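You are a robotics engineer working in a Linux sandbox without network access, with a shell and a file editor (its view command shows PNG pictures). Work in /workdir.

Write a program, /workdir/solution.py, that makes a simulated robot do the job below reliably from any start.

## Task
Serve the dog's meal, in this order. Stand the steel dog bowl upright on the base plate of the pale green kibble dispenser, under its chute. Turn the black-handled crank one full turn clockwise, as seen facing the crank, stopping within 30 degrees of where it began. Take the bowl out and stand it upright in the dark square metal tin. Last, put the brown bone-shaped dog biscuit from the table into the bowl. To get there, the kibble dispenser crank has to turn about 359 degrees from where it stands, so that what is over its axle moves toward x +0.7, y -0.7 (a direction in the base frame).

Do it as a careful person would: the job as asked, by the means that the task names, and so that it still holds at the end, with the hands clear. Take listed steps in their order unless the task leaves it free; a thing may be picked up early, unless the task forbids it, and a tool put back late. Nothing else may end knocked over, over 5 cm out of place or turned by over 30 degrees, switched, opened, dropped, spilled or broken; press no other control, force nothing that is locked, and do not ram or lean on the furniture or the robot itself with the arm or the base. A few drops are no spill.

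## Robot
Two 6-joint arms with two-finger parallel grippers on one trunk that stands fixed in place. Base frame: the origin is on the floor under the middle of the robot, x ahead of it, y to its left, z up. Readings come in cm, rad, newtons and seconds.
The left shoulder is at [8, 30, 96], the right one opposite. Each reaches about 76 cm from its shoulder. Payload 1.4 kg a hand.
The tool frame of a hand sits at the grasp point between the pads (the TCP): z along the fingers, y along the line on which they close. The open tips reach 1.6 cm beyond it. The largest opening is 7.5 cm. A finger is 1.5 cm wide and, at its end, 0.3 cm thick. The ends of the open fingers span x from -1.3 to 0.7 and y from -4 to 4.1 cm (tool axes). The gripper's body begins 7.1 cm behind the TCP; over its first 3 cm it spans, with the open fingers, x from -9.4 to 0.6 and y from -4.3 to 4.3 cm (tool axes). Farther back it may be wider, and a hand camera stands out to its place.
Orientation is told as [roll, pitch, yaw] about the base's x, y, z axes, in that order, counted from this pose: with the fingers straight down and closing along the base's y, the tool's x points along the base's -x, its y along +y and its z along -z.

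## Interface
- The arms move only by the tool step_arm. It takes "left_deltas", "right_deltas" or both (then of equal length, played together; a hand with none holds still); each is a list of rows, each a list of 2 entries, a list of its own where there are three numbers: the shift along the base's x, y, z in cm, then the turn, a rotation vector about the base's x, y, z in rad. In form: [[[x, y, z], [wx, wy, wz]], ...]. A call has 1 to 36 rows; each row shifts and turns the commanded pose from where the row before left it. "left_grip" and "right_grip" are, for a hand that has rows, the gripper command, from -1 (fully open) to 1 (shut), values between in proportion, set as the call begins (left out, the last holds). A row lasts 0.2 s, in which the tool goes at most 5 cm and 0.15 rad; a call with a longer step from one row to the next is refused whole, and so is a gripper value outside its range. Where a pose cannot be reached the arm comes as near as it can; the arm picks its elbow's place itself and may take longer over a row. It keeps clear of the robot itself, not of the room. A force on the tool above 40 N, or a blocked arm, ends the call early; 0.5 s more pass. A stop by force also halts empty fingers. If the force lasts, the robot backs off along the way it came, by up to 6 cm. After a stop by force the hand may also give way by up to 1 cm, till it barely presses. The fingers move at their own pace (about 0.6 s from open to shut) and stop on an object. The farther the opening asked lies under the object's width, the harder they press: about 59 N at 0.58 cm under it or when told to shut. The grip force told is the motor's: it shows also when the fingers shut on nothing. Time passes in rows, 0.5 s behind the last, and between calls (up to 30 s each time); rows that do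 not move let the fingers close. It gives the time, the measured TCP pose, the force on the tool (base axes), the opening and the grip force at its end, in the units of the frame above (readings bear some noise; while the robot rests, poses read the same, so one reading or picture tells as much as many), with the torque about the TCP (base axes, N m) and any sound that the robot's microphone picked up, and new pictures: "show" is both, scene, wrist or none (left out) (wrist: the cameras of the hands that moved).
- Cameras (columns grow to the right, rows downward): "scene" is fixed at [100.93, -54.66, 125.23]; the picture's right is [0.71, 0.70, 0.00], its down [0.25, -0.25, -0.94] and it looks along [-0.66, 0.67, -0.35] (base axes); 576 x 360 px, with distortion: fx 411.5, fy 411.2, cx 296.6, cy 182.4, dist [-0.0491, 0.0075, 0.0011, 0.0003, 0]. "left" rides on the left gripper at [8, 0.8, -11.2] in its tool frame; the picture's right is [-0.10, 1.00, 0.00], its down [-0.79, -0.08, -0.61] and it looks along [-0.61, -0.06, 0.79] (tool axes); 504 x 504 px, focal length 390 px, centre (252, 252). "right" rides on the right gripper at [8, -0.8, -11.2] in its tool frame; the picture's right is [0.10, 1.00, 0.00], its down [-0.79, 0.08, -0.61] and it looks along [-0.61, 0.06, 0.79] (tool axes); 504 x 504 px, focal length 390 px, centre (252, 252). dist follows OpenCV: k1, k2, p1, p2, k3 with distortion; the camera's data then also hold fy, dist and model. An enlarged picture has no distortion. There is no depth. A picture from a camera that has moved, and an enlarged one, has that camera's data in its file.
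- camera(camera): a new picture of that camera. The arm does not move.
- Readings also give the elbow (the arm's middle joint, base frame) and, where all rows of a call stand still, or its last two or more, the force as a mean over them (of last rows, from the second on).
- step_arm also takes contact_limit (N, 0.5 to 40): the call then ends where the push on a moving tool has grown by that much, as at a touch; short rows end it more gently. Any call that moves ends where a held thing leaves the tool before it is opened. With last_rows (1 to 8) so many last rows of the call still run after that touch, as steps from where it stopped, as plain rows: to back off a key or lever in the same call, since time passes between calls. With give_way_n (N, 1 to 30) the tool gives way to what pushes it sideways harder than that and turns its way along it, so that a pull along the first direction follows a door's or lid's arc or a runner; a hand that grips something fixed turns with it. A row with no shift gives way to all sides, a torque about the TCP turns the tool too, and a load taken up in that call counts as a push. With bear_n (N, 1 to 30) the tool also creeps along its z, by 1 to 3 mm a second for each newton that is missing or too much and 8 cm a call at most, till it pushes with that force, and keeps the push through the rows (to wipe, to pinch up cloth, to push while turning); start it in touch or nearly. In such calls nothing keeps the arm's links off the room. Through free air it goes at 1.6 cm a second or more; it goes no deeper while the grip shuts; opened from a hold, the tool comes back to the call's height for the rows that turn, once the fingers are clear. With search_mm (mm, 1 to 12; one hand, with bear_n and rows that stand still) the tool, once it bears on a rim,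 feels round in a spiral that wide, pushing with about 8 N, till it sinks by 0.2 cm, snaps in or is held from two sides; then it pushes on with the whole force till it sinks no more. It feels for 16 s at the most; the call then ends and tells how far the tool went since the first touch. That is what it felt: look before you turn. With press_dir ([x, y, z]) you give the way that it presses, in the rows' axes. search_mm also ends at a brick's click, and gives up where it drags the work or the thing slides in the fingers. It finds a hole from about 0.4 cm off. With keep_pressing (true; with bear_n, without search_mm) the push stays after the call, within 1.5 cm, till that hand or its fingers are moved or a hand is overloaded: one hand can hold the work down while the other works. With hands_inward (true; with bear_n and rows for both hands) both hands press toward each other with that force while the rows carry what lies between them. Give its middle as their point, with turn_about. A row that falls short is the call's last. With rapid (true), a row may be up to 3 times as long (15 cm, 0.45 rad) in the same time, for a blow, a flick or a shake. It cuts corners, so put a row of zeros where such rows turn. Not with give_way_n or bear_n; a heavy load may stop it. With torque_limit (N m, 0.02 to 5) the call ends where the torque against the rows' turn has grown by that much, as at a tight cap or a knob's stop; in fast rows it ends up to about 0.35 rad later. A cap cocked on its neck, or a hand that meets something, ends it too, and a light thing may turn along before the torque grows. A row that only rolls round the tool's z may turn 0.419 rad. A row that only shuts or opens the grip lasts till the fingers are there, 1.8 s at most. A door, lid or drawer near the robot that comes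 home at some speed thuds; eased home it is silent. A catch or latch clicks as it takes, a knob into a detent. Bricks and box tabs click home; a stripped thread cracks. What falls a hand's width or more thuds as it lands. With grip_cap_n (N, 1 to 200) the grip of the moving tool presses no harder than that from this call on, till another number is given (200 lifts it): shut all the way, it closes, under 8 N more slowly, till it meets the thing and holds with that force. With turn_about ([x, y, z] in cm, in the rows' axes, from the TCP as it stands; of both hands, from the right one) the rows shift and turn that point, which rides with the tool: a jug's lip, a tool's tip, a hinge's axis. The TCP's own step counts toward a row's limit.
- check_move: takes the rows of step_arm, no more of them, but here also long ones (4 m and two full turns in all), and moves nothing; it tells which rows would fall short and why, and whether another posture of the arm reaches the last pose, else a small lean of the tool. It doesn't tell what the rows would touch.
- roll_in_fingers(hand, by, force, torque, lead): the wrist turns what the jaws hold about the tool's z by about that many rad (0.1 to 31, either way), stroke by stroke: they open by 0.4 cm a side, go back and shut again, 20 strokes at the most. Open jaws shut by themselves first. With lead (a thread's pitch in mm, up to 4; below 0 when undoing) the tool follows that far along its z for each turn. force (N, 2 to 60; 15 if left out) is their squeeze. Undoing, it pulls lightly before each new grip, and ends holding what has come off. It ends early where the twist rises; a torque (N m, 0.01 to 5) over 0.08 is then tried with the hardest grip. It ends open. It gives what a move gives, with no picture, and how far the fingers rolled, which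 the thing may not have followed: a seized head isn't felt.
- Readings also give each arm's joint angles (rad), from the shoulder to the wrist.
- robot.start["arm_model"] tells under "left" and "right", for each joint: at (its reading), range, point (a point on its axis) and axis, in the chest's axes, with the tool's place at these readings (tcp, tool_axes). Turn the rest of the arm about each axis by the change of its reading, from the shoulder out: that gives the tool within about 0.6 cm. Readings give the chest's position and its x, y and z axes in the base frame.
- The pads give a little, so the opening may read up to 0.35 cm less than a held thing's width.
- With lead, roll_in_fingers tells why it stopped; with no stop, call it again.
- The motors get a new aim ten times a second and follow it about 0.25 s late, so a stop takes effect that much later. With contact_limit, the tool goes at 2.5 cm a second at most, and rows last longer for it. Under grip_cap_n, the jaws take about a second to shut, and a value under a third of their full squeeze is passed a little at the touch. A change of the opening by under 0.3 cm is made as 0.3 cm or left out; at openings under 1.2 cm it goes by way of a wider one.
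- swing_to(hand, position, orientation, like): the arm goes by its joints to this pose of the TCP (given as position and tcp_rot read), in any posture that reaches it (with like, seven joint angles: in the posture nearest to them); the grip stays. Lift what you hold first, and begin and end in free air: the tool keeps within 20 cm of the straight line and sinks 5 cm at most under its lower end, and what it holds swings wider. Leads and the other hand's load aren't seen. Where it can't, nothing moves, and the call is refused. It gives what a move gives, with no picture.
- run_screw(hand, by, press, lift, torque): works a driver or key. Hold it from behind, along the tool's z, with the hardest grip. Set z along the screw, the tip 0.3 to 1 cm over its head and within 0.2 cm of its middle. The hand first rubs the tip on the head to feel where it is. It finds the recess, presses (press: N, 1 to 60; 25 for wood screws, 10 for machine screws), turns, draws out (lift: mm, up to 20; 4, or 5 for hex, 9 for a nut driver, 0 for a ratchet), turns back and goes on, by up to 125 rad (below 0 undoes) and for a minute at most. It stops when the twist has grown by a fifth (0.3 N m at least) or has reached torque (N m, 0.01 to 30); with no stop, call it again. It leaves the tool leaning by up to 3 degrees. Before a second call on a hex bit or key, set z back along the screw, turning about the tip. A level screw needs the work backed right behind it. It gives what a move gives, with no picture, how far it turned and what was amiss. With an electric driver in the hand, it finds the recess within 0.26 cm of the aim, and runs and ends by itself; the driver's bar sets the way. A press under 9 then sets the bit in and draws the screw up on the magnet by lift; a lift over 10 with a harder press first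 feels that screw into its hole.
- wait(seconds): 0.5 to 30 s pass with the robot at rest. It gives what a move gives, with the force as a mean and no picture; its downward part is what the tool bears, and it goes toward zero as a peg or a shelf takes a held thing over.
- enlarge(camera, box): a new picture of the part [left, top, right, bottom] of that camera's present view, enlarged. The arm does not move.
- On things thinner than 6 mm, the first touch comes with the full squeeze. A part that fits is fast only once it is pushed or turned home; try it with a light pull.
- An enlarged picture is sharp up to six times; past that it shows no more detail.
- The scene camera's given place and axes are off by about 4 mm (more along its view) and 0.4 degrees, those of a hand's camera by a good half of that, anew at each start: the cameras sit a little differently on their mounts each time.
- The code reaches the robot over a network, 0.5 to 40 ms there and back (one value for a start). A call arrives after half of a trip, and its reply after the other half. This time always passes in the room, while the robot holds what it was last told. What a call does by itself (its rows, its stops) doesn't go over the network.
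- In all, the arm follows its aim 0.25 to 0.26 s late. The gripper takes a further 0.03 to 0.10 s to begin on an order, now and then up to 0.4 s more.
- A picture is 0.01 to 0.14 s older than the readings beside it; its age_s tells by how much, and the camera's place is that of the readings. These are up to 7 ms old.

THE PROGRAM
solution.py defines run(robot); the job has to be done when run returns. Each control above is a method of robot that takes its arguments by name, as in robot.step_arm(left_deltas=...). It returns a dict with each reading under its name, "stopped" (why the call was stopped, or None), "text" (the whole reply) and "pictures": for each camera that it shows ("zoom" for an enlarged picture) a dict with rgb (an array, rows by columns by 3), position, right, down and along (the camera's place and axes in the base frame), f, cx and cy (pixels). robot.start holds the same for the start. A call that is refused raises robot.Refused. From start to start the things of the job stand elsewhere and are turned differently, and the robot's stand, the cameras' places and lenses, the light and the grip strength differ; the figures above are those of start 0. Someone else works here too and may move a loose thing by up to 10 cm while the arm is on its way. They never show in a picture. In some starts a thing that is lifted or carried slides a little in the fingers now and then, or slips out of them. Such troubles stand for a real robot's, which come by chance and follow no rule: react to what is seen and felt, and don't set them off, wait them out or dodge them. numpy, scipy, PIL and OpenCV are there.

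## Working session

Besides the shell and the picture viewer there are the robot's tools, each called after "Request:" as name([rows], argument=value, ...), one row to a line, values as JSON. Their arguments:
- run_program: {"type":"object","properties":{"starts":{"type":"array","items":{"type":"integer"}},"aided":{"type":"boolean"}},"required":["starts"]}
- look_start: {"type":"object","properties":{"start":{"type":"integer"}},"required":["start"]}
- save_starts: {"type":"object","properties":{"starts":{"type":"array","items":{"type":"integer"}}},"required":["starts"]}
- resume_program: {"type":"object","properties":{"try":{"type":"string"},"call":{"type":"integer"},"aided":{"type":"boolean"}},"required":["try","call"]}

Start 0 reads:
clock: 0.0
left_position: [39.84, 30.1, 88.51]
left_tcp_rot: [0.007, -0.007, -0.007]
left_force: [0.7, -0.3, 0.2]
left_moment: [-0.02, 0.01, 0.01]
left_width: 7.5
left_gripper_force: 0.1
left_joint angles: [0.002, 0.464, 0.0, 1.628, 1.04, 1.578, -0.007]
left_elbow: [19.8, 30.01, 119.61]
right_position: [39.39, -30.01, 88.5]
right_tcp_rot: [0.006, 0.012, 0.004]
right_force: [-1.1, 0.1, -0.8]
right_moment: [-0.01, 0.01, -0.01]
right_width: 7.5
right_gripper_force: 0.0
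right_joint angles: [-0.002, 0.468, 0.0, 1.628, 1.058, 1.566, -0.005]
right_elbow: [19.88, -29.99, 119.59]
chest position: [0.01, -0.0, 95.98]
chest axes: [[1.0, 0.0, 0.0], [0.0, 1.0, 0.0], [0.0, 0.0, 1.0]]
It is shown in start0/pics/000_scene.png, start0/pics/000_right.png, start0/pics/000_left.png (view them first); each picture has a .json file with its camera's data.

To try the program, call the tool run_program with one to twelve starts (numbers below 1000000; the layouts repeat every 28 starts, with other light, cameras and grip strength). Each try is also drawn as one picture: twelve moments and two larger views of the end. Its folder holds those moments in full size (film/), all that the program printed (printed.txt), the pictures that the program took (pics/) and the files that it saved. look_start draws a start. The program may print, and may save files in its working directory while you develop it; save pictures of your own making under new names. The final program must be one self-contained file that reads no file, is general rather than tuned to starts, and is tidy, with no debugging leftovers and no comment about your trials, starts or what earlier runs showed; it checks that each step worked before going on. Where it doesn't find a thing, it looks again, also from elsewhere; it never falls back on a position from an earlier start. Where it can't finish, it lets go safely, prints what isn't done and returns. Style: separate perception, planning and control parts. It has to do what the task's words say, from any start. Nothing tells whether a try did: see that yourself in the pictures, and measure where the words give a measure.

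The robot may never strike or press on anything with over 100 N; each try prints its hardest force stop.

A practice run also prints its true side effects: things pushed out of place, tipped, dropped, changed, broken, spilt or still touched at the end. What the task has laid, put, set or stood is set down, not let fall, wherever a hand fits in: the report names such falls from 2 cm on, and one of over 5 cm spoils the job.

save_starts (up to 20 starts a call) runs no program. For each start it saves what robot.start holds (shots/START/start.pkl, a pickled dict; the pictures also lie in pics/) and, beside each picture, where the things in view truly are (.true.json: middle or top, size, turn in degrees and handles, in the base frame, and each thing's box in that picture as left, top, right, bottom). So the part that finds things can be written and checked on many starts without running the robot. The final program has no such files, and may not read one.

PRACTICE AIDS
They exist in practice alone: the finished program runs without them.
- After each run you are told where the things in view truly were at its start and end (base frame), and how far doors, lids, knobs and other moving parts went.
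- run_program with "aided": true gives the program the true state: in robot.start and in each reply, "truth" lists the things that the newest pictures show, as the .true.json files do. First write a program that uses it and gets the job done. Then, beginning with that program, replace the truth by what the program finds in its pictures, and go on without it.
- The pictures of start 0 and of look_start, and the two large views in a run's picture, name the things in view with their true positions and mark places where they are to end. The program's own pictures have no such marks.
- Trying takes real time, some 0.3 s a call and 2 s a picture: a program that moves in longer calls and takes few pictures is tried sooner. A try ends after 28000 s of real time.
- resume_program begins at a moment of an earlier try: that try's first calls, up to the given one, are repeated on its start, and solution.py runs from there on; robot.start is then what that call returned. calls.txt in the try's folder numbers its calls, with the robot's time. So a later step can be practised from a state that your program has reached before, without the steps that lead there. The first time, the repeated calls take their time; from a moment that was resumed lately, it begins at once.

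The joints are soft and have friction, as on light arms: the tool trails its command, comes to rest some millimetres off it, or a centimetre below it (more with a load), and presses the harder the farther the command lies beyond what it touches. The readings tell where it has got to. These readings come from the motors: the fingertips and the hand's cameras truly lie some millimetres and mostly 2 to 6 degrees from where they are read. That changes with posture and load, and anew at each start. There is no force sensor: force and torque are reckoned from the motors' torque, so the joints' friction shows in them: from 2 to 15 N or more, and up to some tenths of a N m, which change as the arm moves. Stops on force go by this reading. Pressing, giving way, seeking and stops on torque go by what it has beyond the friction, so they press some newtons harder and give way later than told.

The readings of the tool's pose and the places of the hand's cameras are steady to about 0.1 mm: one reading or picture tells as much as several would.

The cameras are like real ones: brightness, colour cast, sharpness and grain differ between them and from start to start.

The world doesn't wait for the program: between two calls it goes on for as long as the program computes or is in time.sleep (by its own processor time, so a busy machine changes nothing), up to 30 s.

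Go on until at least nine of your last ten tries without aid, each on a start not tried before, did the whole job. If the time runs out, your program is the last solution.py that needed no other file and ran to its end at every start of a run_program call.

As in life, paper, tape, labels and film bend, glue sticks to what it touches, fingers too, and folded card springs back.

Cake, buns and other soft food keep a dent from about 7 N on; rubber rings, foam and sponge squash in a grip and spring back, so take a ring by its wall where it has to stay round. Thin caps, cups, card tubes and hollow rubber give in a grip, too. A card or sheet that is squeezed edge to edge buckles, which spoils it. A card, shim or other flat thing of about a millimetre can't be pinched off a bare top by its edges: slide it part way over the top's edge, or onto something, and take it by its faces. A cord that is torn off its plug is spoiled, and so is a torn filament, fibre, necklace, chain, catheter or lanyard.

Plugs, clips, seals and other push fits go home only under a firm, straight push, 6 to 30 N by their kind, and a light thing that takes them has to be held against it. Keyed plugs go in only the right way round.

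```bash
cd /workdir; ls -laR . | head -50; cat start0/pics/*.json; nproc; free -g; python3 -c "import sys, numpy, scipy, cv2, PIL; print(sys.version, numpy.__version__, scipy.__version__, cv2.__version__, PIL.__version__)"
```

```text
.:
total 16
drwxr-xr-x  4 agent agent 4096 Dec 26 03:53 .
drwxr-xr-x 22 root  root  4096 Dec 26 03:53 ..
drwxr-xr-x  2 agent agent 4096 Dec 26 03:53 pics
drwxr-xr-x  3 agent agent 4096 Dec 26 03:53 start0

./pics:
total 8
drwxr-xr-x 2 agent agent 4096 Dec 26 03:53 .
drwxr-xr-x 4 agent agent 4096 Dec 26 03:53 ..

./start0:
total 12
drwxr-xr-x 3 agent agent 4096 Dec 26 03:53 .
drwxr-xr-x 4 agent agent 4096 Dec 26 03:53 ..
drwxr-xr-x 2 agent agent 4096 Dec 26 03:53 pics

./start0/pics:
total 1068
drwxr-xr-x 2 agent agent   4096 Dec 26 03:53 .
drwxr-xr-x 3 agent agent   4096 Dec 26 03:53 ..
-rw-r--r-- 1 agent agent    195 Jan  1  1970 000_left.json
-rw-r--r-- 1 agent agent 353107 Jan  1  1970 000_left.png
-rw-r--r-- 1 agent agent    194 Jan  1  1970 000_right.json
-rw-r--r-- 1 agent agent 351275 Jan  1  1970 000_right.png
-rw-r--r-- 1 agent agent    275 Jan  1  1970 000_scene.json
-rw-r--r-- 1 agent agent 361750 Jan  1  1970 000_scene.png
{"position": [31.75, 30.87, 99.54], "right": [0.1028, 0.9947, 0.0067], "down": [0.7833, -0.0852, 0.6159], "along": [0.6132, -0.058, -0.7878], "f": 390.1, "cx": 252.0, "cy": 252.0, "age_s": 0.047}{"position": [31.53, -30.84, 99.8], "right": [-0.1022, 0.9947, 0.0061], "down": [0.7952, 0.0779, 0.6013], "along": [0.5976, 0.0663, -0.799], "f": 390.1, "cx": 252.0, "cy": 252.0, "age_s": 0.029}{"position": [100.93, -54.66, 125.23], "right": [0.7128, 0.7013, 0.0], "down": [0.2477, -0.2518, -0.9355], "along": [-0.6561, 0.6669, -0.3533], "f": 411.5, "cx": 296.6, "cy": 182.4, "fy": 411.2, "dist": [-0.0491, 0.0075, 0.0011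, 0.0003, 0], "model": "radial", "age_s": 0.067}2
               total        used        free      shared  buff/cache   available
Mem:               3           0           3           0           0           3
Swap:              0           0           0
3.13.15 (main, Aug  5 2026, 12:25:43) [GCC 15.3.0] 2.3.5 1.16.1 4.12.0 12.3.0
```

View /workdir/start0/pics/000_scene.png

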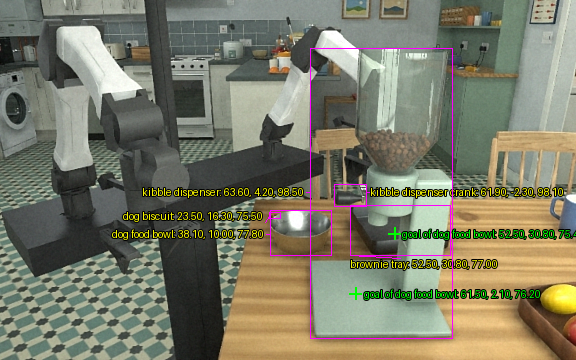

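View /workdir/start0/pics/000_right.png

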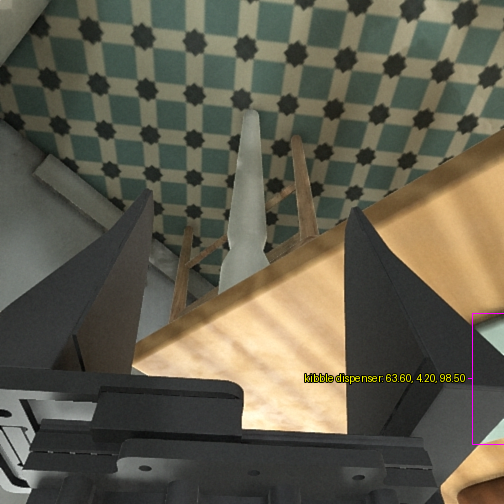

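View /workdir/start0/pics/000_left.png

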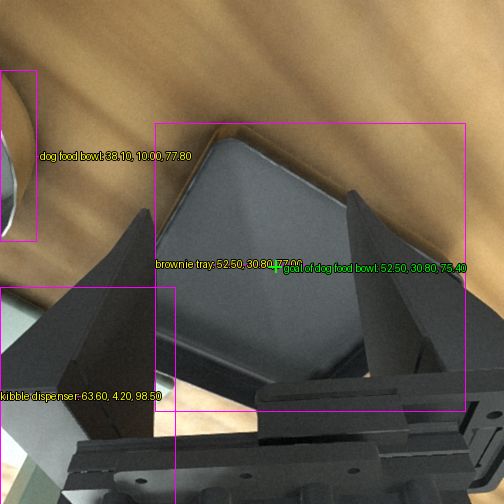

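Request:
save_starts(starts=[0,1,2,3,4,5,6,7,8,9,10,11,12,13,14,15,16,17,18,19])

```text
shots/0: start.pkl, pics/000_scene.true.json, pics/000_right.true.json, pics/000_left.true.json
shots/1: start.pkl, pics/000_scene.true.json, pics/000_right.true.json, pics/000_left.true.json
shots/2: start.pkl, pics/000_scene.true.json, pics/000_right.true.json, pics/000_left.true.json
shots/3: start.pkl, pics/000_scene.true.json, pics/000_right.true.json, pics/000_left.true.json
shots/4: start.pkl, pics/000_scene.true.json, pics/000_right.true.json, pics/000_left.true.json
shots/5: start.pkl, pics/000_scene.true.json, pics/000_right.true.json, pics/000_left.true.json
shots/6: start.pkl, pics/000_scene.true.json, pics/000_right.true.json, pics/000_left.true.json
shots/7: start.pkl, pics/000_scene.true.json, pics/000_right.true.json, pics/000_left.true.json
shots/8: start.pkl, pics/000_scene.true.json, pics/000_right.true.json, pics/000_left.true.json
shots/9: start.pkl, pics/000_scene.true.json, pics/000_right.true.json, pics/000_left.true.json
shots/10: start.pkl, pics/000_scene.true.json, pics/000_right.true.json, pics/000_left.true.json
shots/11: start.pkl, pics/000_scene.true.json, pics/000_right.true.json, pics/000_left.true.json
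shots/12: start.pkl, pics/000_scene.true.json, pics/000_right.true.json, pics/000_left.true.json
shots/13: start.pkl, pics/000_scene.true.json, pics/000_right.true.json, pics/000_left.true.json
shots/14: start.pkl, pics/000_scene.true.json, pics/000_right.true.json, pics/000_left.true.json
shots/15: start.pkl, pics/000_scene.true.json, pics/000_right.true.json, pics/000_left.true.json
shots/16: start.pkl, pics/000_scene.true.json, pics/000_right.true.json, pics/000_left.true.json
shots/17: start.pkl, pics/000_scene.true.json, pics/000_right.true.json, pics/000_left.true.json
shots/18: start.pkl, pics/000_scene.true.json, pics/000_right.true.json, pics/000_left.true.json
shots/19: start.pkl, pics/000_scene.true.json, pics/000_right.true.json, pics/000_left.true.json
```

Request:
save_starts(starts=[20,21,22,23,24,25,26,27])

```text
shots/20: start.pkl, pics/000_scene.true.json, pics/000_right.true.json, pics/000_left.true.json
shots/21: start.pkl, pics/000_scene.true.json, pics/000_right.true.json, pics/000_left.true.json
shots/22: start.pkl, pics/000_scene.true.json, pics/000_right.true.json, pics/000_left.true.json
shots/23: start.pkl, pics/000_scene.true.json, pics/000_right.true.json, pics/000_left.true.json
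shots/24: start.pkl, pics/000_scene.true.json, pics/000_right.true.json, pics/000_left.true.json
shots/25: start.pkl, pics/000_scene.true.json, pics/000_right.true.json, pics/000_left.true.json
shots/26: start.pkl, pics/000_scene.true.json, pics/000_right.true.json, pics/000_left.true.json
shots/27: start.pkl, pics/000_scene.true.json, pics/000_right.true.json, pics/000_left.true.json
```

```bash
cd /workdir; ls -R shots/0; cat shots/0/pics/000_scene.true.json; echo; python3 -c "
import pickle, numpy as np
d=pickle.load(open('shots/0/start.pkl','rb'))
for k,v in d.items():
    if k=='pictures':
        for c,p in v.items(): print(c,{a:(b.shape if a=='rgb' else b) for a,b in p.items()})
    else: print(k,':',v)
"
```

```text
shots/0:
pics
start.pkl

shots/0/pics:
000_left.json
000_left.png
000_left.true.json
000_right.json
000_right.png
000_right.true.json
000_scene.json
000_scene.png
000_scene.true.json
{"time_s": 0.0, "things": [{"name": "dog food bowl", "centre": [38.1, 10.0, 77.8], "size": [15.0, 15.0, 5.6], "yaw": -130.0, "tilt": 0, "foot_top_z": [75.0, 80.6], "box": [270, 210, 331, 255]}, {"name": "kibble dispenser stand", "top": [61.5, 2.1, 76.2], "size": [16.0, 14.0], "yaw": -45.0}, {"name": "kibble dispenser crank", "centre": [61.9, -2.3, 98.1], "handles": [[61.7, -3.4, 98.1]], "moves": "turns", "axis": [0.71, 0.71, 0.0], "pivot": [61.8, 2.4, 98.2], "now": 1.2, "shut_open": [0.0, 360.0], "box": [334, 184, 366, 206]}, {"name": "brownie tray", "top": [52.5, 30.8, 75.4], "size": [19.4, 19.4], "yaw": -126.0}, {"name": "dog biscuit", "centre": [23.5, 16.3, 75.5], "size": [5.6, 2.6, 1.1], "yaw": -144.0, "tilt": 0, "foot_top_z": [75.0, 76.1], "box": [269, 212, 280, 218]}, {"name": "brownie tray", "centre": [52.5, 30.8, 77.0], "size": [20.0, 20.0, 4.0], "yaw": -126.0,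 "tilt": 0, "foot_top_z": [75.0, 79.0], "box": [350, 205, 450, 255]}, {"name": "kibble dispenser", "centre": [63.6, 4.2, 98.5], "size": [24.0, 24.0, 47.0], "yaw": -45.0, "tilt": 0, "foot_top_z": [75.0, 122.0], "box": [310, 48, 452, 338]}]}
stopped : None
text : clock: 0.0
left_position: [39.84, 30.1, 88.51]
left_tcp_rot: [0.007, -0.007, -0.007]
left_force: [0.7, -0.3, 0.2]
left_moment: [-0.02, 0.01, 0.01]
left_width: 7.5
left_gripper_force: 0.1
left_joint angles: [0.002, 0.464, 0.0, 1.628, 1.04, 1.578, -0.007]
left_elbow: [19.8, 30.01, 119.61]
right_position: [39.39, -30.01, 88.5]
right_tcp_rot: [0.006, 0.012, 0.004]
right_force: [-1.1, 0.1, -0.8]
right_moment: [-0.01, 0.01, -0.01]
right_width: 7.5
right_gripper_force: 0.0
right_joint angles: [-0.002, 0.468, 0.0, 1.628, 1.058, 1.566, -0.005]
right_elbow: [19.88, -29.99, 119.59]
chest position: [0.01, -0.0, 95.98]
chest axes: [[1.0, 0.0, 0.0], [0.0, 1.0, 0.0], [0.0, 0.0, 1.0]]
clock : 0.0
left_position : [39.84, 30.1, 88.51]
left_tcp_rot : [0.007, -0.007, -0.007]
left_force : [0.7, -0.3, 0.2]
left_moment : [-0.02, 0.01, 0.01]
left_width : 7.5
left_gripper_force : 0.1
left_joint angles : [0.002, 0.464, 0.0, 1.628, 1.04, 1.578, -0.007]
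left_elbow : [19.8, 30.01, 119.61]
right_position : [39.39, -30.01, 88.5]
right_tcp_rot : [0.006, 0.012, 0.004]
right_force : [-1.1, 0.1, -0.8]
right_moment : [-0.01, 0.01, -0.01]
right_width : 7.5
right_gripper_force : 0.0
right_joint angles : [-0.002, 0.468, 0.0, 1.628, 1.058, 1.566, -0.005]
right_elbow : [19.88, -29.99, 119.59]
chest position : [0.01, -0.0, 95.98]
chest axes : [[1.0, 0.0, 0.0], [0.0, 1.0, 0.0], [0.0, 0.0, 1.0]]
scene {'position': array([100.93, -54.66, 125.23]), 'right': array([0.7128, 0.7013, 0.    ]), 'down': array([ 0.2477, -0.2518, -0.9355]), 'along': array([-0.6561,  0.6669, -0.3533]), 'f': 411.5, 'cx': 296.6, 'cy': 182.4, 'fy': 411.2, 'dist': array([-0.0491,  0.0075,  0.0011,  0.0003,  0.    ]), 'model': 'radial', 'age_s': 0.067, 'rgb': (360, 576, 3)}
right {'position': array([ 31.53, -30.84,  99.8 ]), 'right': array([-0.1022,  0.9947,  0.0061]), 'down': array([0.7952, 0.0779, 0.6013]), 'along': array([ 0.5976,  0.0663, -0.799 ]), 'f': 390.1, 'cx': 252.0, 'cy': 252.0, 'age_s': 0.029, 'rgb': (504, 504, 3)}
left {'position': array([31.75, 30.87, 99.54]), 'right': array([0.1028, 0.9947, 0.0067]), 'down': array([ 0.7833, -0.0852,  0.6159]), 'along': array([ 0.6132, -0.058 , -0.7878]), 'f': 390.1, 'cx': 252.0, 'cy': 252.0, 'age_s': 0.047, 'rgb': (504, 504, 3)}
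arm_model : {'left': {'at': [0.00122, 0.46478, 0.0, 1.62857, 1.04074, 1.57725, -0.00628], 'range': [[-2.58309, 3.01942], [-1.53589, 2.05949], [0.0, 0.0], [0.03491, 3.05433], [-1.53589, 1.53589], [0.03491, 3.10669], [-2.05949, 2.05949]], 'point': [[6.0, 30.0, -4.09], [8.0, 30.0, 0.0], [8.0, 30.0, 0.0], [19.83, 29.98, 23.6], [44.06, 29.95, 16.57], [48.06, 29.95, 9.21], [44.14, 29.98, 5.65]], 'axis': [[0.0, 0.0, -1.0], [0.0012, 1.0, 0.0], [0.0, 0.0, 0.0], [0.0012, 1.0, 0.0], [0.0012, 1.0, 0.0], [1.0, -0.0012, 0.0076], [-0.0076, -0.0064, 1.0]], 'slides': [False, False, False, False, False, False, False], 'tcp': [39.84, 30.09, -7.49], 'tool_axes': [[-0.9999, 0.0074, -0.0075], [0.0074, 1.0, 0.0065], [0.0076, 0.0064, -1.0]]}, 'right': {'at': [-0.00192, 0.46722, 0.0, 1.62909, 1.05732, 1.56608, -0.00489], 'range': [[-2.58309, 3.01942], [-1.53589, 2.05949], [0.0, 0.0], [0.03491, 3.05433], [-1.53589, 1.53589], [0.03491, 3.10669], [-2.05949, 2.05949]], 'point': [[6.0, -30.0, -4.09], [8.0, -30.0, 0.0], [8.0, -30.0, 0.0], [19.89, -30.02, 23.57], [44.1, -30.07, 16.47], [47.95, -30.08, 9.02], [43.96, -30.05, 5.54]], 'axis': [[0.0, 0.0, 1.0], [0.0019, 1.0, 0.0], [0.0, 0.0, 0.0], [0.0019, 1.0, 0.0], [0.0019, 1.0, 0.0], [-0.9999, 0.0019, 0.0122], [-0.0122, 0.0048, -0.9999]], 'slides': [False, False, False, False, False, False, False], 'tcp': [39.4, -30.01, -7.51], 'tool_axes': [[-0.9999, -0.003, 0.0122], [-0.0029, 1.0, 0.0048], [-0.0122, 0.0048, -0.9999]]}}
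```

```bash
cd /workdir; mkdir -p dev; cat > dev/summ.py <<'E'
import pickle, json, numpy as np, glob
for s in range(28):
    d=pickle.load(open(f'shots/{s}/start.pkl','rb'))
    T={}
    for c in ['scene','left','right']:
        for t in json.load(open(f'shots/{s}/pics/000_{c}.true.json'))['things']:
            key=t['name']+('_top' if 'top' in t else '')
            T.setdefault(key,dict(t,cams='')); T[key]['cams']+=c[0]
    def f(k):
        if k not in T: return '--'
        t=T[k]; p=t.get('centre',t.get('top'))
        return f"{p[0]:.0f},{p[1]:.0f},{p[2]:.1f} y{t.get('yaw',0):.0f} {t['cams']}"
    c=T.get('kibble dispenser crank')
    print(s,'B',f('dog food bowl'),'|St',f('kibble dispenser stand_top'),'|T',f('brownie tray'),'|Bi',f('dog biscuit'),'|Cr',c and (c['handles'],c['pivot'],c['axis'][:2],c['now']),'|cam',np.round(d['scene']['position']).astype(int).tolist())
    if s<3 or 1: 
        sz=[(T[k]['size']) for k in ['dog food bowl','brownie tray','dog biscuit','kibble dispenser','kibble dispenser stand_top'] if k in T]
        other=set(T)-{'dog food bowl','brownie tray','dog biscuit','kibble dispenser','kibble dispenser stand_top','kibble dispenser crank','brownie tray_top'}
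        if s==0: s0=sz
        if any(x not in s0 for x in sz) or other: print('   ',sz,other)
E
python3 dev/summ.py
```

```text
Traceback (most recent call last):
  File "/workdir/dev/summ.py", line 14, in <module>
    print(s,'B',f('dog food bowl'),'|St',f('kibble dispenser stand_top'),'|T',f('brownie tray'),'|Bi',f('dog biscuit'),'|Cr',c and (c['handles'],c['pivot'],c['axis'][:2],c['now']),'|cam',np.round(d['scene']['position']).astype(int).tolist())
                                                                                                                                                                                                    ~^^^^^^^^^
KeyError: 'scene'
```

```bash
cd /workdir; cat > dev/mont.py <<'E'
import pickle, sys, numpy as np, cv2
from PIL import Image
def mont(ims, cols, path, labels=None, scale=1.0):
    ims=[cv2.resize(i,None,fx=scale,fy=scale,interpolation=cv2.INTER_AREA if scale<1 else cv2.INTER_CUBIC) if scale!=1 else i.copy() for i in ims]
    h=max(i.shape[0] for i in ims); w=max(i.shape[1] for i in ims)
    rows=(len(ims)+cols-1)//cols
    M=np.zeros((rows*h,cols*w,3),np.uint8)
    for k,i in enumerate(ims):
        i=np.ascontiguousarray(i)
        if labels: cv2.putText(i,str(labels[k]),(4,16),cv2.FONT_HERSHEY_SIMPLEX,0.55,(255,255,0),2)
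        M[k//cols*h:k//cols*h+i.shape[0],k%cols*w:k%cols*w+i.shape[1]]=i
    Image.fromarray(M).save(path)
if __name__=='__main__':
    for j in range(3):
        ss=list(range(j*9+1,j*9+10))
        mont([pickle.load(open(f'shots/{s}/start.pkl','rb'))['scene']['rgb'] for s in ss],3,f'dev/m{j}.png',ss)
E
python3 dev/mont.py
```

```text
Traceback (most recent call last):
  File "/workdir/dev/mont.py", line 16, in <module>
    mont([pickle.load(open(f'shots/{s}/start.pkl','rb'))['scene']['rgb'] for s in ss],3,f'dev/m{j}.png',ss)
          ~~~~~~~~~~~~~~~~~~~~~~~~~~~~~~~~~~~~~~~~~~~~~~^^^^^^^^^
KeyError: 'scene'
```

```bash
cd /workdir; sed -i "s/d\['scene'\]/d['pictures']['scene']/" dev/summ.py; sed -i "s/))\['scene'\]/))['pictures']['scene']/" dev/mont.py; python3 dev/summ.py; python3 dev/mont.py
```

```text
0 B 38,10,77.8 y-130 slr |St 62,2,76.2 y-45 slr |T 52,31,77.0 y-126 slr |Bi 24,16,75.5 y-144 slr |Cr ([[61.7, -3.4, 98.1]], [61.8, 2.4, 98.2], [0.71, 0.71], 1.2) |cam [101, -55, 125]
1 B 45,7,77.8 y48 slr |St 69,-5,76.2 y-45 slr |T 61,23,77.0 y46 slr |Bi 24,11,75.5 y-149 slr |Cr ([[68.7, -10.5, 98.1]], [68.9, -4.7, 98.2], [0.71, 0.71], 1.2) |cam [89, -76, 121]
2 B 40,4,77.8 y-129 slr |St 69,2,76.2 y-45 slr |T 54,24,77.0 y-30 slr |Bi 30,22,75.5 y146 slr |Cr ([[68.7, -3.4, 98.1]], [68.9, 2.4, 98.2], [0.71, 0.71], 1.2) |cam [93, -65, 125]
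3 B 43,-2,77.8 y-146 slr |St 72,-8,76.2 y-45 slr |T 61,17,77.0 y-39 slr |Bi 30,5,75.5 y74 slr |Cr ([[72.3, -14.0, 98.1]], [72.4, -8.2, 98.2], [0.71, 0.71], 1.2) |cam [134, 14, 125]
4 B 31,16,77.8 y-59 slr |St 45,-12,76.2 y-90 slr |T 53,14,77.0 y90 slr |Bi 22,32,75.5 y-39 slr |Cr ([[41.2, -16.0, 98.1]], [45.4, -12.0, 98.2], [1.0, 0.0], 1.2) |cam [-10, 157, 123]
    [[15.0, 15.0, 5.6], [20.0, 20.0, 4.0], [5.6, 2.6, 1.1], [24.0, 24.0, 47.0], [16.0, 14.0]] {'apple'}
5 B 41,7,77.8 y146 slr |St 65,-1,76.2 y-45 slr |T 56,24,77.0 y-38 slr |Bi 21,19,75.5 y157 slr |Cr ([[65.2, -6.9, 98.1]], [65.3, -1.1, 98.2], [0.71, 0.71], 1.2) |cam [159, 24, 146]
6 B 41,12,77.8 y-132 slr |St 62,2,76.2 y-45 slr |T 51,30,77.0 y49 slr |Bi 21,17,75.5 y-74 slr |Cr ([[61.7, -3.4, 98.1]], [61.8, 2.4, 98.2], [0.71, 0.71], 1.2) |cam [123, 22, 132]
7 B 41,-4,77.8 y-141 slr |St 69,-5,76.2 y-45 slr |T 56,19,77.0 y135 slr |Bi 31,2,75.5 y41 slr |Cr ([[68.7, -10.5, 98.1]], [68.9, -4.7, 98.2], [0.71, 0.71], 1.2) |cam [3, -109, 121]
8 B 40,6,77.8 y43 slr |St 69,2,76.2 y-45 slr |T 56,30,77.0 y-135 slr |Bi 27,23,75.5 y104 slr |Cr ([[68.7, -3.4, 98.1]], [68.9, 2.4, 98.2], [0.71, 0.71], 1.2) |cam [157, 34, 146]
9 B 43,8,77.8 y50 slr |St 69,2,76.2 y-45 slr |T 56,26,77.0 y135 slr |Bi 35,19,75.5 y38 slr |Cr ([[68.7, -3.4, 98.1]], [68.9, 2.4, 98.2], [0.71, 0.71], 1.2) |cam [14, -106, 133]
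10 B 40,3,77.8 y-161 slr |St 69,-5,76.2 y-45 slr |T 61,22,77.0 y130 slr |Bi 28,12,75.5 y132 slr |Cr ([[68.7, -10.5, 98.1]], [68.9, -4.7, 98.2], [0.71, 0.71], 1.2) |cam [27, -111, 133]
11 B 42,2,77.8 y144 slr |St 69,-5,76.2 y-45 slr |T 57,20,77.0 y51 slr |Bi 22,9,75.5 y-99 slr |Cr ([[68.7, -10.5, 98.1]], [68.9, -4.7, 98.2], [0.71, 0.71], 1.2) |cam [162, 20, 149]
12 B 39,9,77.8 y127 slr |St 69,2,76.2 y-45 slr |T 64,37,77.0 y49 slr |Bi 44,21,75.5 y135 slr |Cr ([[68.7, -3.4, 98.1]], [68.9, 2.4, 98.2], [0.71, 0.71], 1.2) |cam [118, -53, 121]
13 B 43,4,77.8 y-159 slr |St 72,-1,76.2 y-45 slr |T 65,28,77.0 y-53 slr |Bi 27,12,75.5 y97 slr |Cr ([[72.3, -6.9, 98.1]], [72.4, -1.1, 98.2], [0.71, 0.71], 1.2) |cam [92, -74, 119]
14 B 29,12,77.8 y8 slr |St 45,-12,76.2 y-90 slr |T 51,14,77.0 y77 slr |Bi 28,35,75.5 y172 slr |Cr ([[41.2, -16.0, 98.1]], [45.4, -12.0, 98.2], [1.0, 0.0], 1.2) |cam [11, 80, 133]
15 B 38,7,77.8 y50 slr |St 65,-1,76.2 y-45 slr |T 57,25,77.0 y-44 slr |Bi 22,18,75.5 y-50 slr |Cr ([[65.2, -6.9, 98.1]], [65.3, -1.1, 98.2], [0.71, 0.71], 1.2) |cam [103, -56, 126]
16 B 33,-3,77.8 y130 slr |St 50,-27,76.2 y-90 slr |T 66,-1,77.0 y-80 slr |Bi 36,21,75.5 y-112 slr |Cr ([[46.2, -31.0, 98.1]], [50.4, -27.0, 98.2], [1.0, 0.0], 1.2) |cam [15, -89, 117]
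17 B 45,7,77.8 y-139 slr |St 72,-1,76.2 y-45 slr |T 66,28,77.0 y-37 slr |Bi 30,17,75.5 y-152 slr |Cr ([[72.3, -6.9, 98.1]], [72.4, -1.1, 98.2], [0.71, 0.71], 1.2) |cam [141, 20, 114]
18 B 43,-6,77.8 y-135 slr |St 69,-5,76.2 y-45 slr |T 57,21,77.0 y128 slr |Bi 28,15,75.5 y101 slr |Cr ([[68.7, -10.5, 98.1]], [68.9, -4.7, 98.2], [0.71, 0.71], 1.2) |cam [118, -45, 130]
19 B 40,1,77.8 y50 slr |St 69,-5,76.2 y-45 slr |T 52,16,77.0 y-133 slr |Bi 32,14,75.5 y-43 slr |Cr ([[68.7, -10.5, 98.1]], [68.9, -4.7, 98.2], [0.71, 0.71], 1.2) |cam [93, -68, 132]
20 B 34,1,77.8 y111 slr |St 50,-27,76.2 y-90 slr |T 65,-0,77.0 y173 slr |Bi 32,14,75.5 y27 slr |Cr ([[46.2, -31.0, 98.1]], [50.4, -27.0, 98.2], [1.0, 0.0], 1.2) |cam [109, -57, 131]
21 B 41,12,77.8 y-122 slr |St 69,2,76.2 y-45 slr |T 60,34,77.0 y-44 slr |Bi 24,21,75.5 y-108 slr |Cr ([[68.7, -3.4, 98.1]], [68.9, 2.4, 98.2], [0.71, 0.71], 1.2) |cam [164, 27, 142]
22 B 40,-2,77.8 y128 slr |St 69,-5,76.2 y-45 slr |T 53,17,77.0 y53 slr |Bi 26,8,75.5 y-114 slr |Cr ([[68.7, -10.5, 98.1]], [68.9, -4.7, 98.2], [0.71, 0.71], 1.2) |cam [96, -65, 132]
23 B 40,-2,77.8 y-136 slr |St 65,-1,76.2 y-45 slr |T 55,25,77.0 y54 slr |Bi 29,13,75.5 y-86 slr |Cr ([[65.2, -6.9, 98.1]], [65.3, -1.1, 98.2], [0.71, 0.71], 1.2) |cam [122, -31, 124]
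24 B 41,6,77.8 y126 slr |St 69,2,76.2 y-45 slr |T 59,29,77.0 y29 slr |Bi 32,15,75.5 y28 slr |Cr ([[68.7, -3.4, 98.1]], [68.9, 2.4, 98.2], [0.71, 0.71], 1.2) |cam [41, 84, 132]
25 B 42,6,77.8 y-42 slr |St 69,2,76.2 y-45 slr |T 57,28,77.0 y56 slr |Bi 25,15,75.5 y-84 slr |Cr ([[68.7, -3.4, 98.1]], [68.9, 2.4, 98.2], [0.71, 0.71], 1.2) |cam [-1, 71, 111]
26 B 45,2,77.8 y-49 slr |St 69,-5,76.2 y-45 slr |T 61,26,77.0 y52 slr |Bi 24,8,75.5 y136 slr |Cr ([[68.7, -10.5, 98.1]], [68.9, -4.7, 98.2], [0.71, 0.71], 1.2) |cam [133, 15, 135]
27 B 46,8,77.8 y138 slr |St 72,-1,76.2 y-45 slr |T 62,24,77.0 y58 slr |Bi 27,15,75.5 y-166 slr |Cr ([[72.3, -6.9, 98.1]], [72.4, -1.1, 98.2], [0.71, 0.71], 1.2) |cam [80, -76, 125]
```

View /workdir/dev/m0.png

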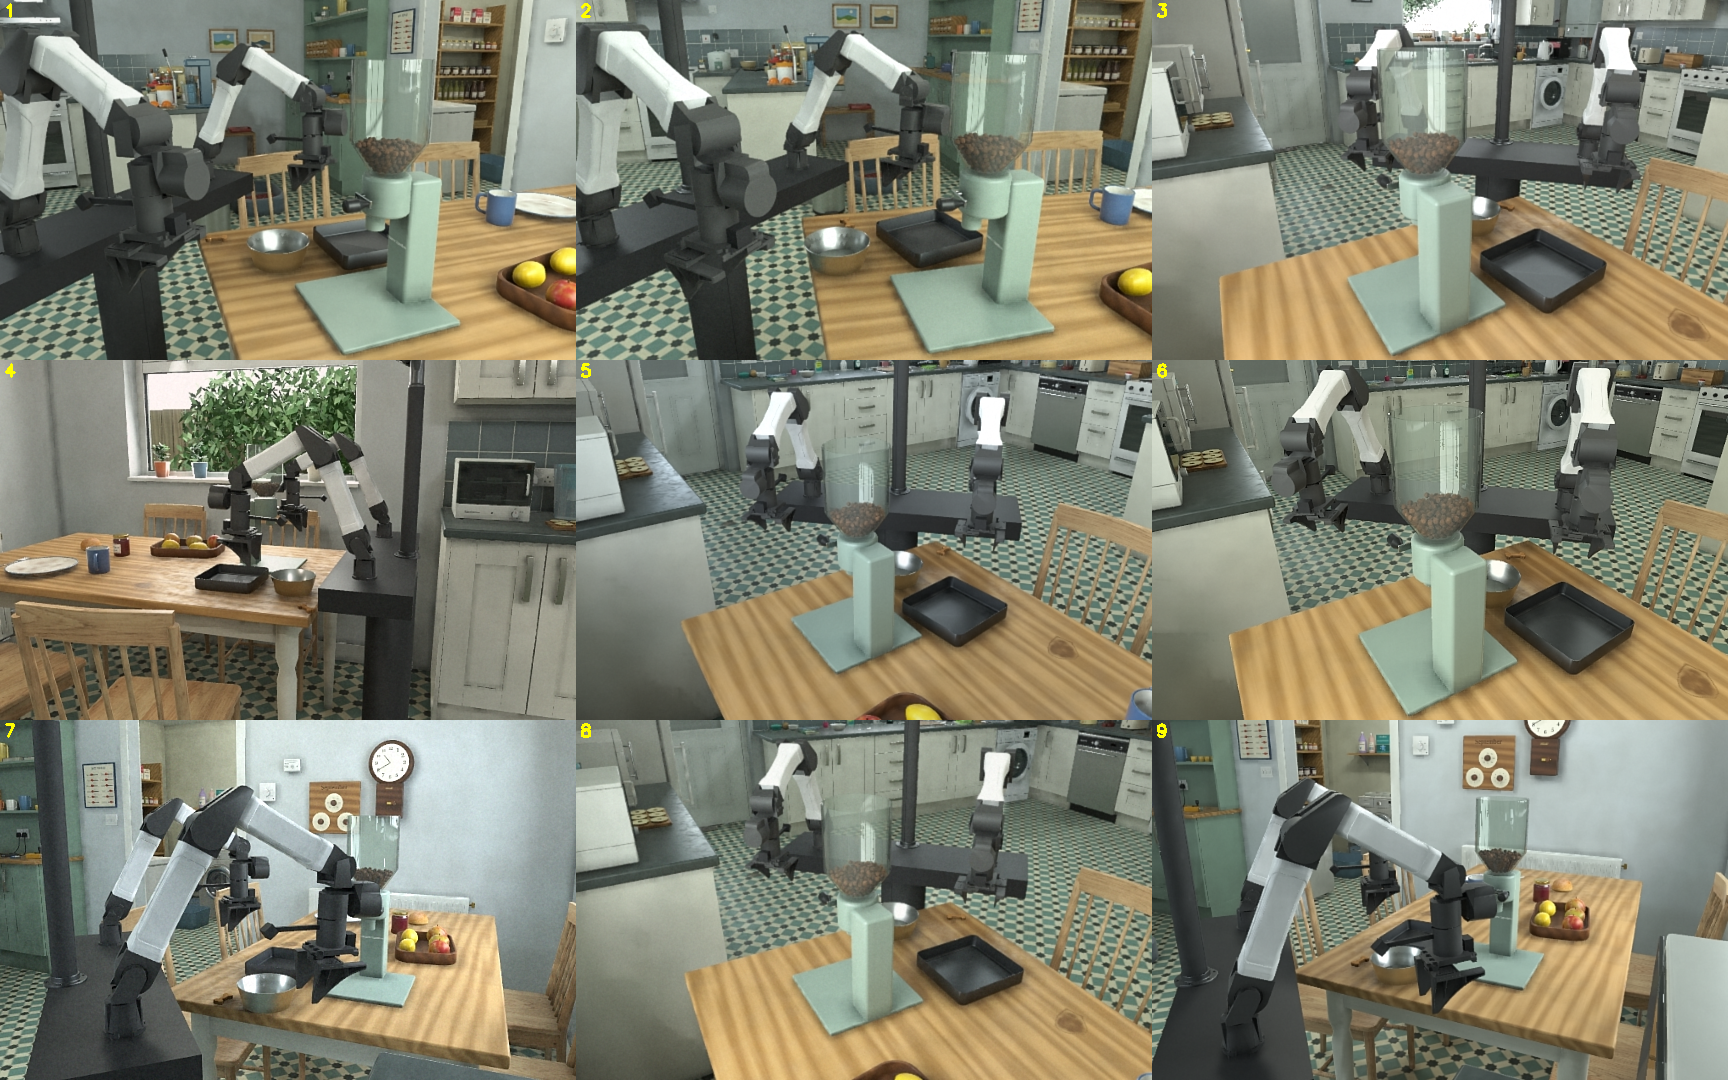

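View /workdir/dev/m1.png

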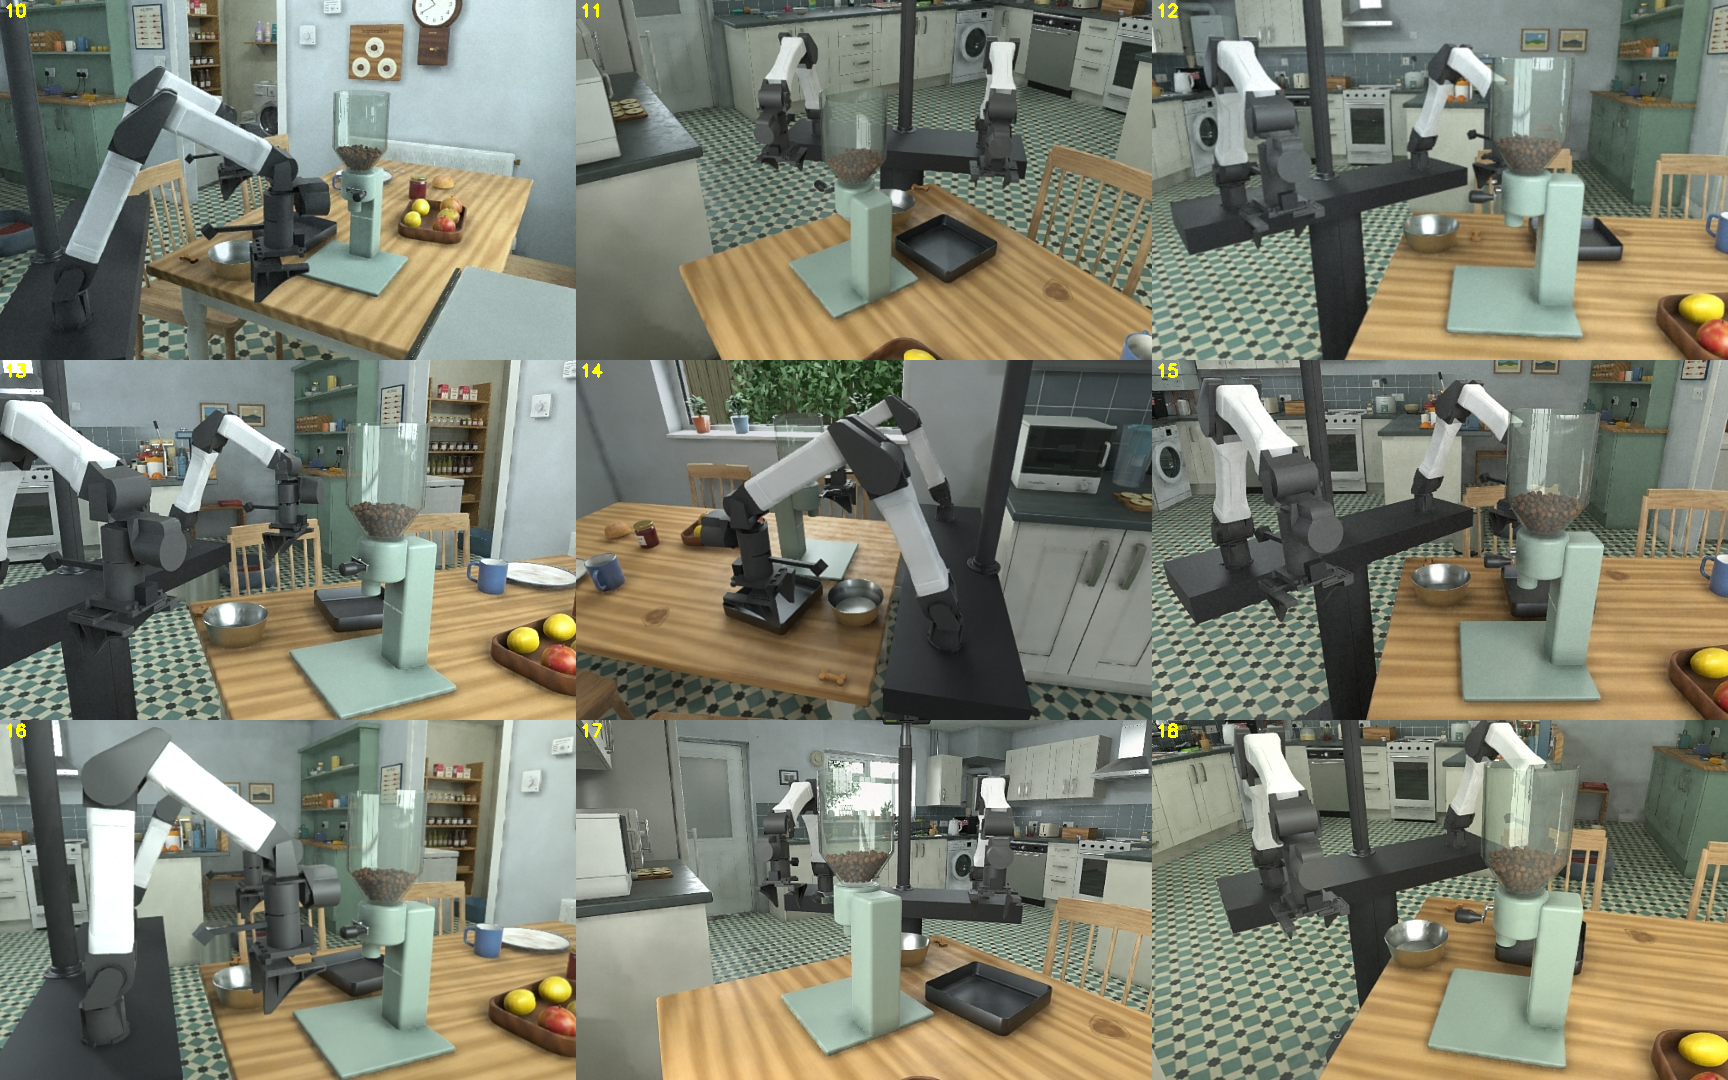

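View /workdir/dev/m2.png

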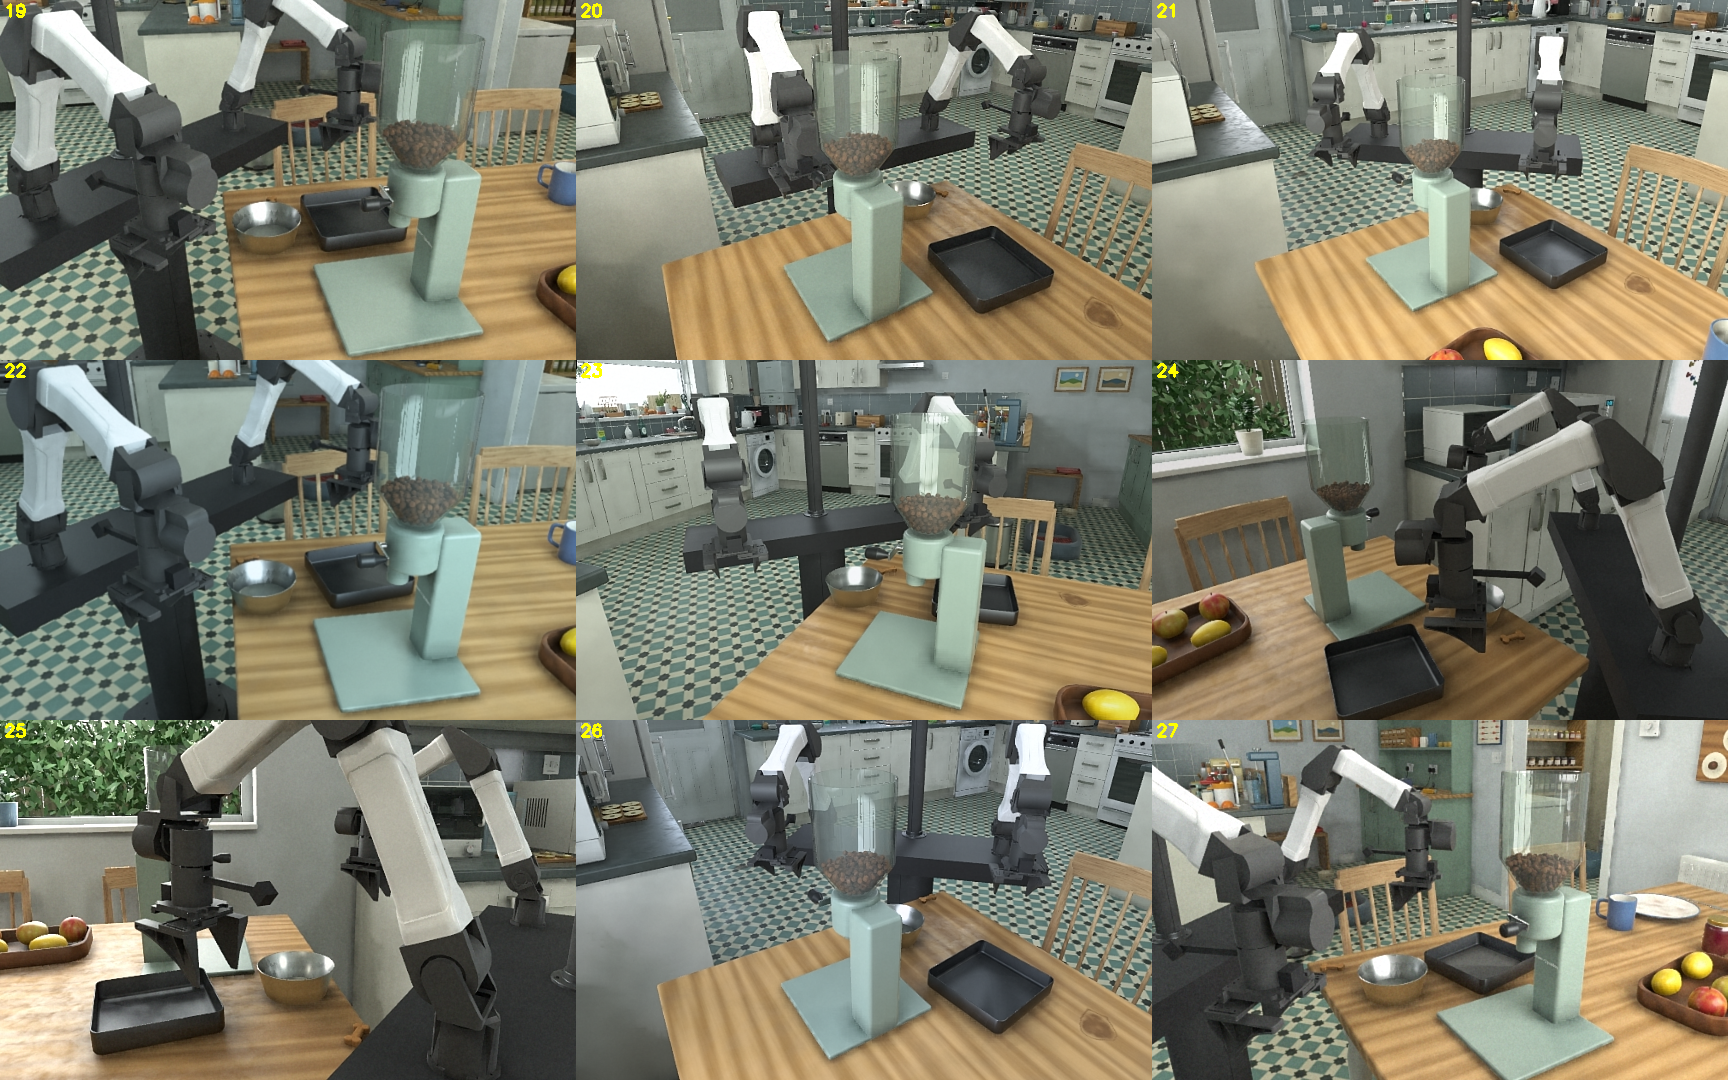

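```bash
cd /workdir; cat > solution.py <<'E'
import numpy as np, pickle
def run(robot):
    T={t['name']+('_top' if 'top' in t else ''):t for t in robot.start['truth']}
    print(type(robot.start['truth']), list(robot.start.keys()))
    print([a for a in dir(robot) if not a.startswith('_')])
    b=T['kibble dispenser crank']['box']
    cx,cy=(b[0]+b[2])/2,(b[1]+b[3])/2
    out=[]
    r=robot.enlarge(camera='scene',box=[int(cx-35),int(cy-35),int(cx+75),int(cy+45)])
    out.append(r['pictures']['zoom'])
    print({k:(v.shape if k=='rgb' else v) for k,v in r['pictures']['zoom'].items()})
    for n in ['dog food bowl','dog biscuit','kibble dispenser','brownie tray']:
        b=T[n]['box']
        r=robot.enlarge(camera='scene',box=[max(0,int(b[0]-8)),max(0,int(b[1]-8)),min(576,int(b[2]+8)),min(360,int(b[3]+8))])
        out.append(r['pictures']['zoom'])
    print(r['text'])
    pickle.dump((out,T),open('zooms.pkl','wb'))
E
```

```text
(no output)
```

Request:
run_program(starts=[12,27], aided=true)

```text
start 12: the program crashed; ended at 0 s after 0 calls; force stops 0; side effects: none; picture: runs/003_start12/film.png
truly, at the start (base frame, cm): dog food bowl middle [39.2, 8.8, 77.8], turned 127.0 degrees; kibble dispenser stand top [68.6, 2.1, 76.2], turned -45.0 degrees; kibble dispenser crank middle [68.9, -2.3, 98.1], turned to 1.2 degrees (shut 0.0, open 360.0); brownie tray top [63.8, 36.6, 75.4], turned 49.0 degrees; dog biscuit middle [43.8, 20.8, 75.5], turned 135.0 degrees; brownie tray middle [63.8, 36.6, 77.0], turned 49.0 degrees; kibble dispenser middle [70.7, 4.2, 98.5], turned -45.0 degrees
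truly, at the end (base frame, cm): dog food bowl middle [39.2, 8.8, 77.8], turned 127.0 degrees; kibble dispenser stand top [68.6, 2.1, 76.2], turned -45.0 degrees; kibble dispenser crank middle [68.9, -2.3, 98.1], turned to 1.2 degrees (shut 0.0, open 360.0); brownie tray top [63.8, 36.6, 75.4], turned 49.0 degrees; dog biscuit middle [43.8, 20.8, 75.5], turned 135.0 degrees; brownie tray middle [63.8, 36.6, 77.0], turned 49.0 degrees; kibble dispenser middle [70.7, 4.2, 98.5], turned -45.0 degrees
truly, parts that move: kibble dispenser crank turns from 0 (shut) to 360 (open) degrees: 1.2 at the start, 1.2 to 1.2 on the way, 1.2 at the end
<class 'list'> ['stopped', 'text', 'clock', 'left_position', 'left_tcp_rot', 'left_force', 'left_moment', 'left_width', 'left_gripper_force', 'left_joint angles', 'left_elbow', 'right_position', 'right_tcp_rot', 'right_force', 'right_moment', 'right_width', 'right_gripper_force', 'right_joint angles', 'right_elbow', 'chest position', 'chest axes', 'truth', 'pictures', 'arm_model']
['Refused', 'start']
Traceback (most recent call last):
  File "solution.py", line 6, in run
    b=T['kibble dispenser crank']['box']
      ~~~~~~~~~~~~~~~~~~~~~~~~~~~^^^^^^^
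KeyError: 'box'

start 27: the program crashed; ended at 0 s after 0 calls; force stops 0; side effects: none; picture: runs/003_start27/film.png
truly, at the start (base frame, cm): dog food bowl middle [45.6, 8.1, 77.8], turned 138.0 degrees; kibble dispenser stand top [72.1, -1.4, 76.2], turned -45.0 degrees; kibble dispenser crank middle [72.5, -5.8, 98.1], turned to 1.2 degrees (shut 0.0, open 360.0); brownie tray top [61.7, 24.3, 75.4], turned 58.0 degrees; dog biscuit middle [27.3, 14.6, 75.5], turned -166.0 degrees; brownie tray middle [61.7, 24.3, 77.0], turned 58.0 degrees
truly, at the end (base frame, cm): dog food bowl middle [45.6, 8.1, 77.8], turned 138.0 degrees; kibble dispenser stand top [72.1, -1.4, 76.2], turned -45.0 degrees; kibble dispenser crank middle [72.5, -5.8, 98.1], turned to 1.2 degrees (shut 0.0, open 360.0); brownie tray top [61.7, 24.3, 75.4], turned 58.0 degrees; dog biscuit middle [27.3, 14.6, 75.5], turned -166.0 degrees; brownie tray middle [61.7, 24.3, 77.0], turned 58.0 degrees
truly, parts that move: kibble dispenser crank turns from 0 (shut) to 360 (open) degrees: 1.2 at the start, 1.2 to 1.2 on the way, 1.2 at the end
<class 'list'> ['stopped', 'text', 'clock', 'left_position', 'left_tcp_rot', 'left_force', 'left_moment', 'left_width', 'left_gripper_force', 'left_joint angles', 'left_elbow', 'right_position', 'right_tcp_rot', 'right_force', 'right_moment', 'right_width', 'right_gripper_force', 'right_joint angles', 'right_elbow', 'chest position', 'chest axes', 'truth', 'pictures', 'arm_model']
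['Refused', 'start']
Traceback (most recent call last):
  File "solution.py", line 6, in run
    b=T['kibble dispenser crank']['box']
      ~~~~~~~~~~~~~~~~~~~~~~~~~~~^^^^^^^
KeyError: 'box'
```

```bash
cd /workdir; cat > solution.py <<'E'
import numpy as np, pickle
def proj(c,P):
    d=np.array(P)-c['position']; z=d@c['along']
    return c['cx']+c['f']*(d@c['right'])/z, c['cy']+c['f']*(d@c['down'])/z, c['f']/z
def run(robot):
    T={t['name']+('_top' if 'top' in t else ''):t for t in robot.start['truth']}
    c=robot.start['pictures']['scene']
    out=[]
    piv=np.array(T['kibble dispenser crank']['pivot']); ax=np.array(T['kibble dispenser crank']['axis'])
    for P,rad in [(piv+2*ax,11),(T['dog food bowl']['centre'],10),(T['dog biscuit']['centre'],6),(piv+5*ax,27),(T['brownie tray']['centre'],15)]:
        u,v,s=proj(c,P); h=rad*s
        r=robot.enlarge(camera='scene',box=[max(0,int(u-h)),max(0,int(v-h)),min(576,int(u+h)),min(360,int(v+h))])
        out.append(r['pictures']['zoom'])
    print({k:(v.shape if k=='rgb' else v) for k,v in r['pictures']['zoom'].items()})
    print(r['text'])
    pickle.dump((out,T),open('zooms.pkl','wb'))
E
```

```text
(no output)
```

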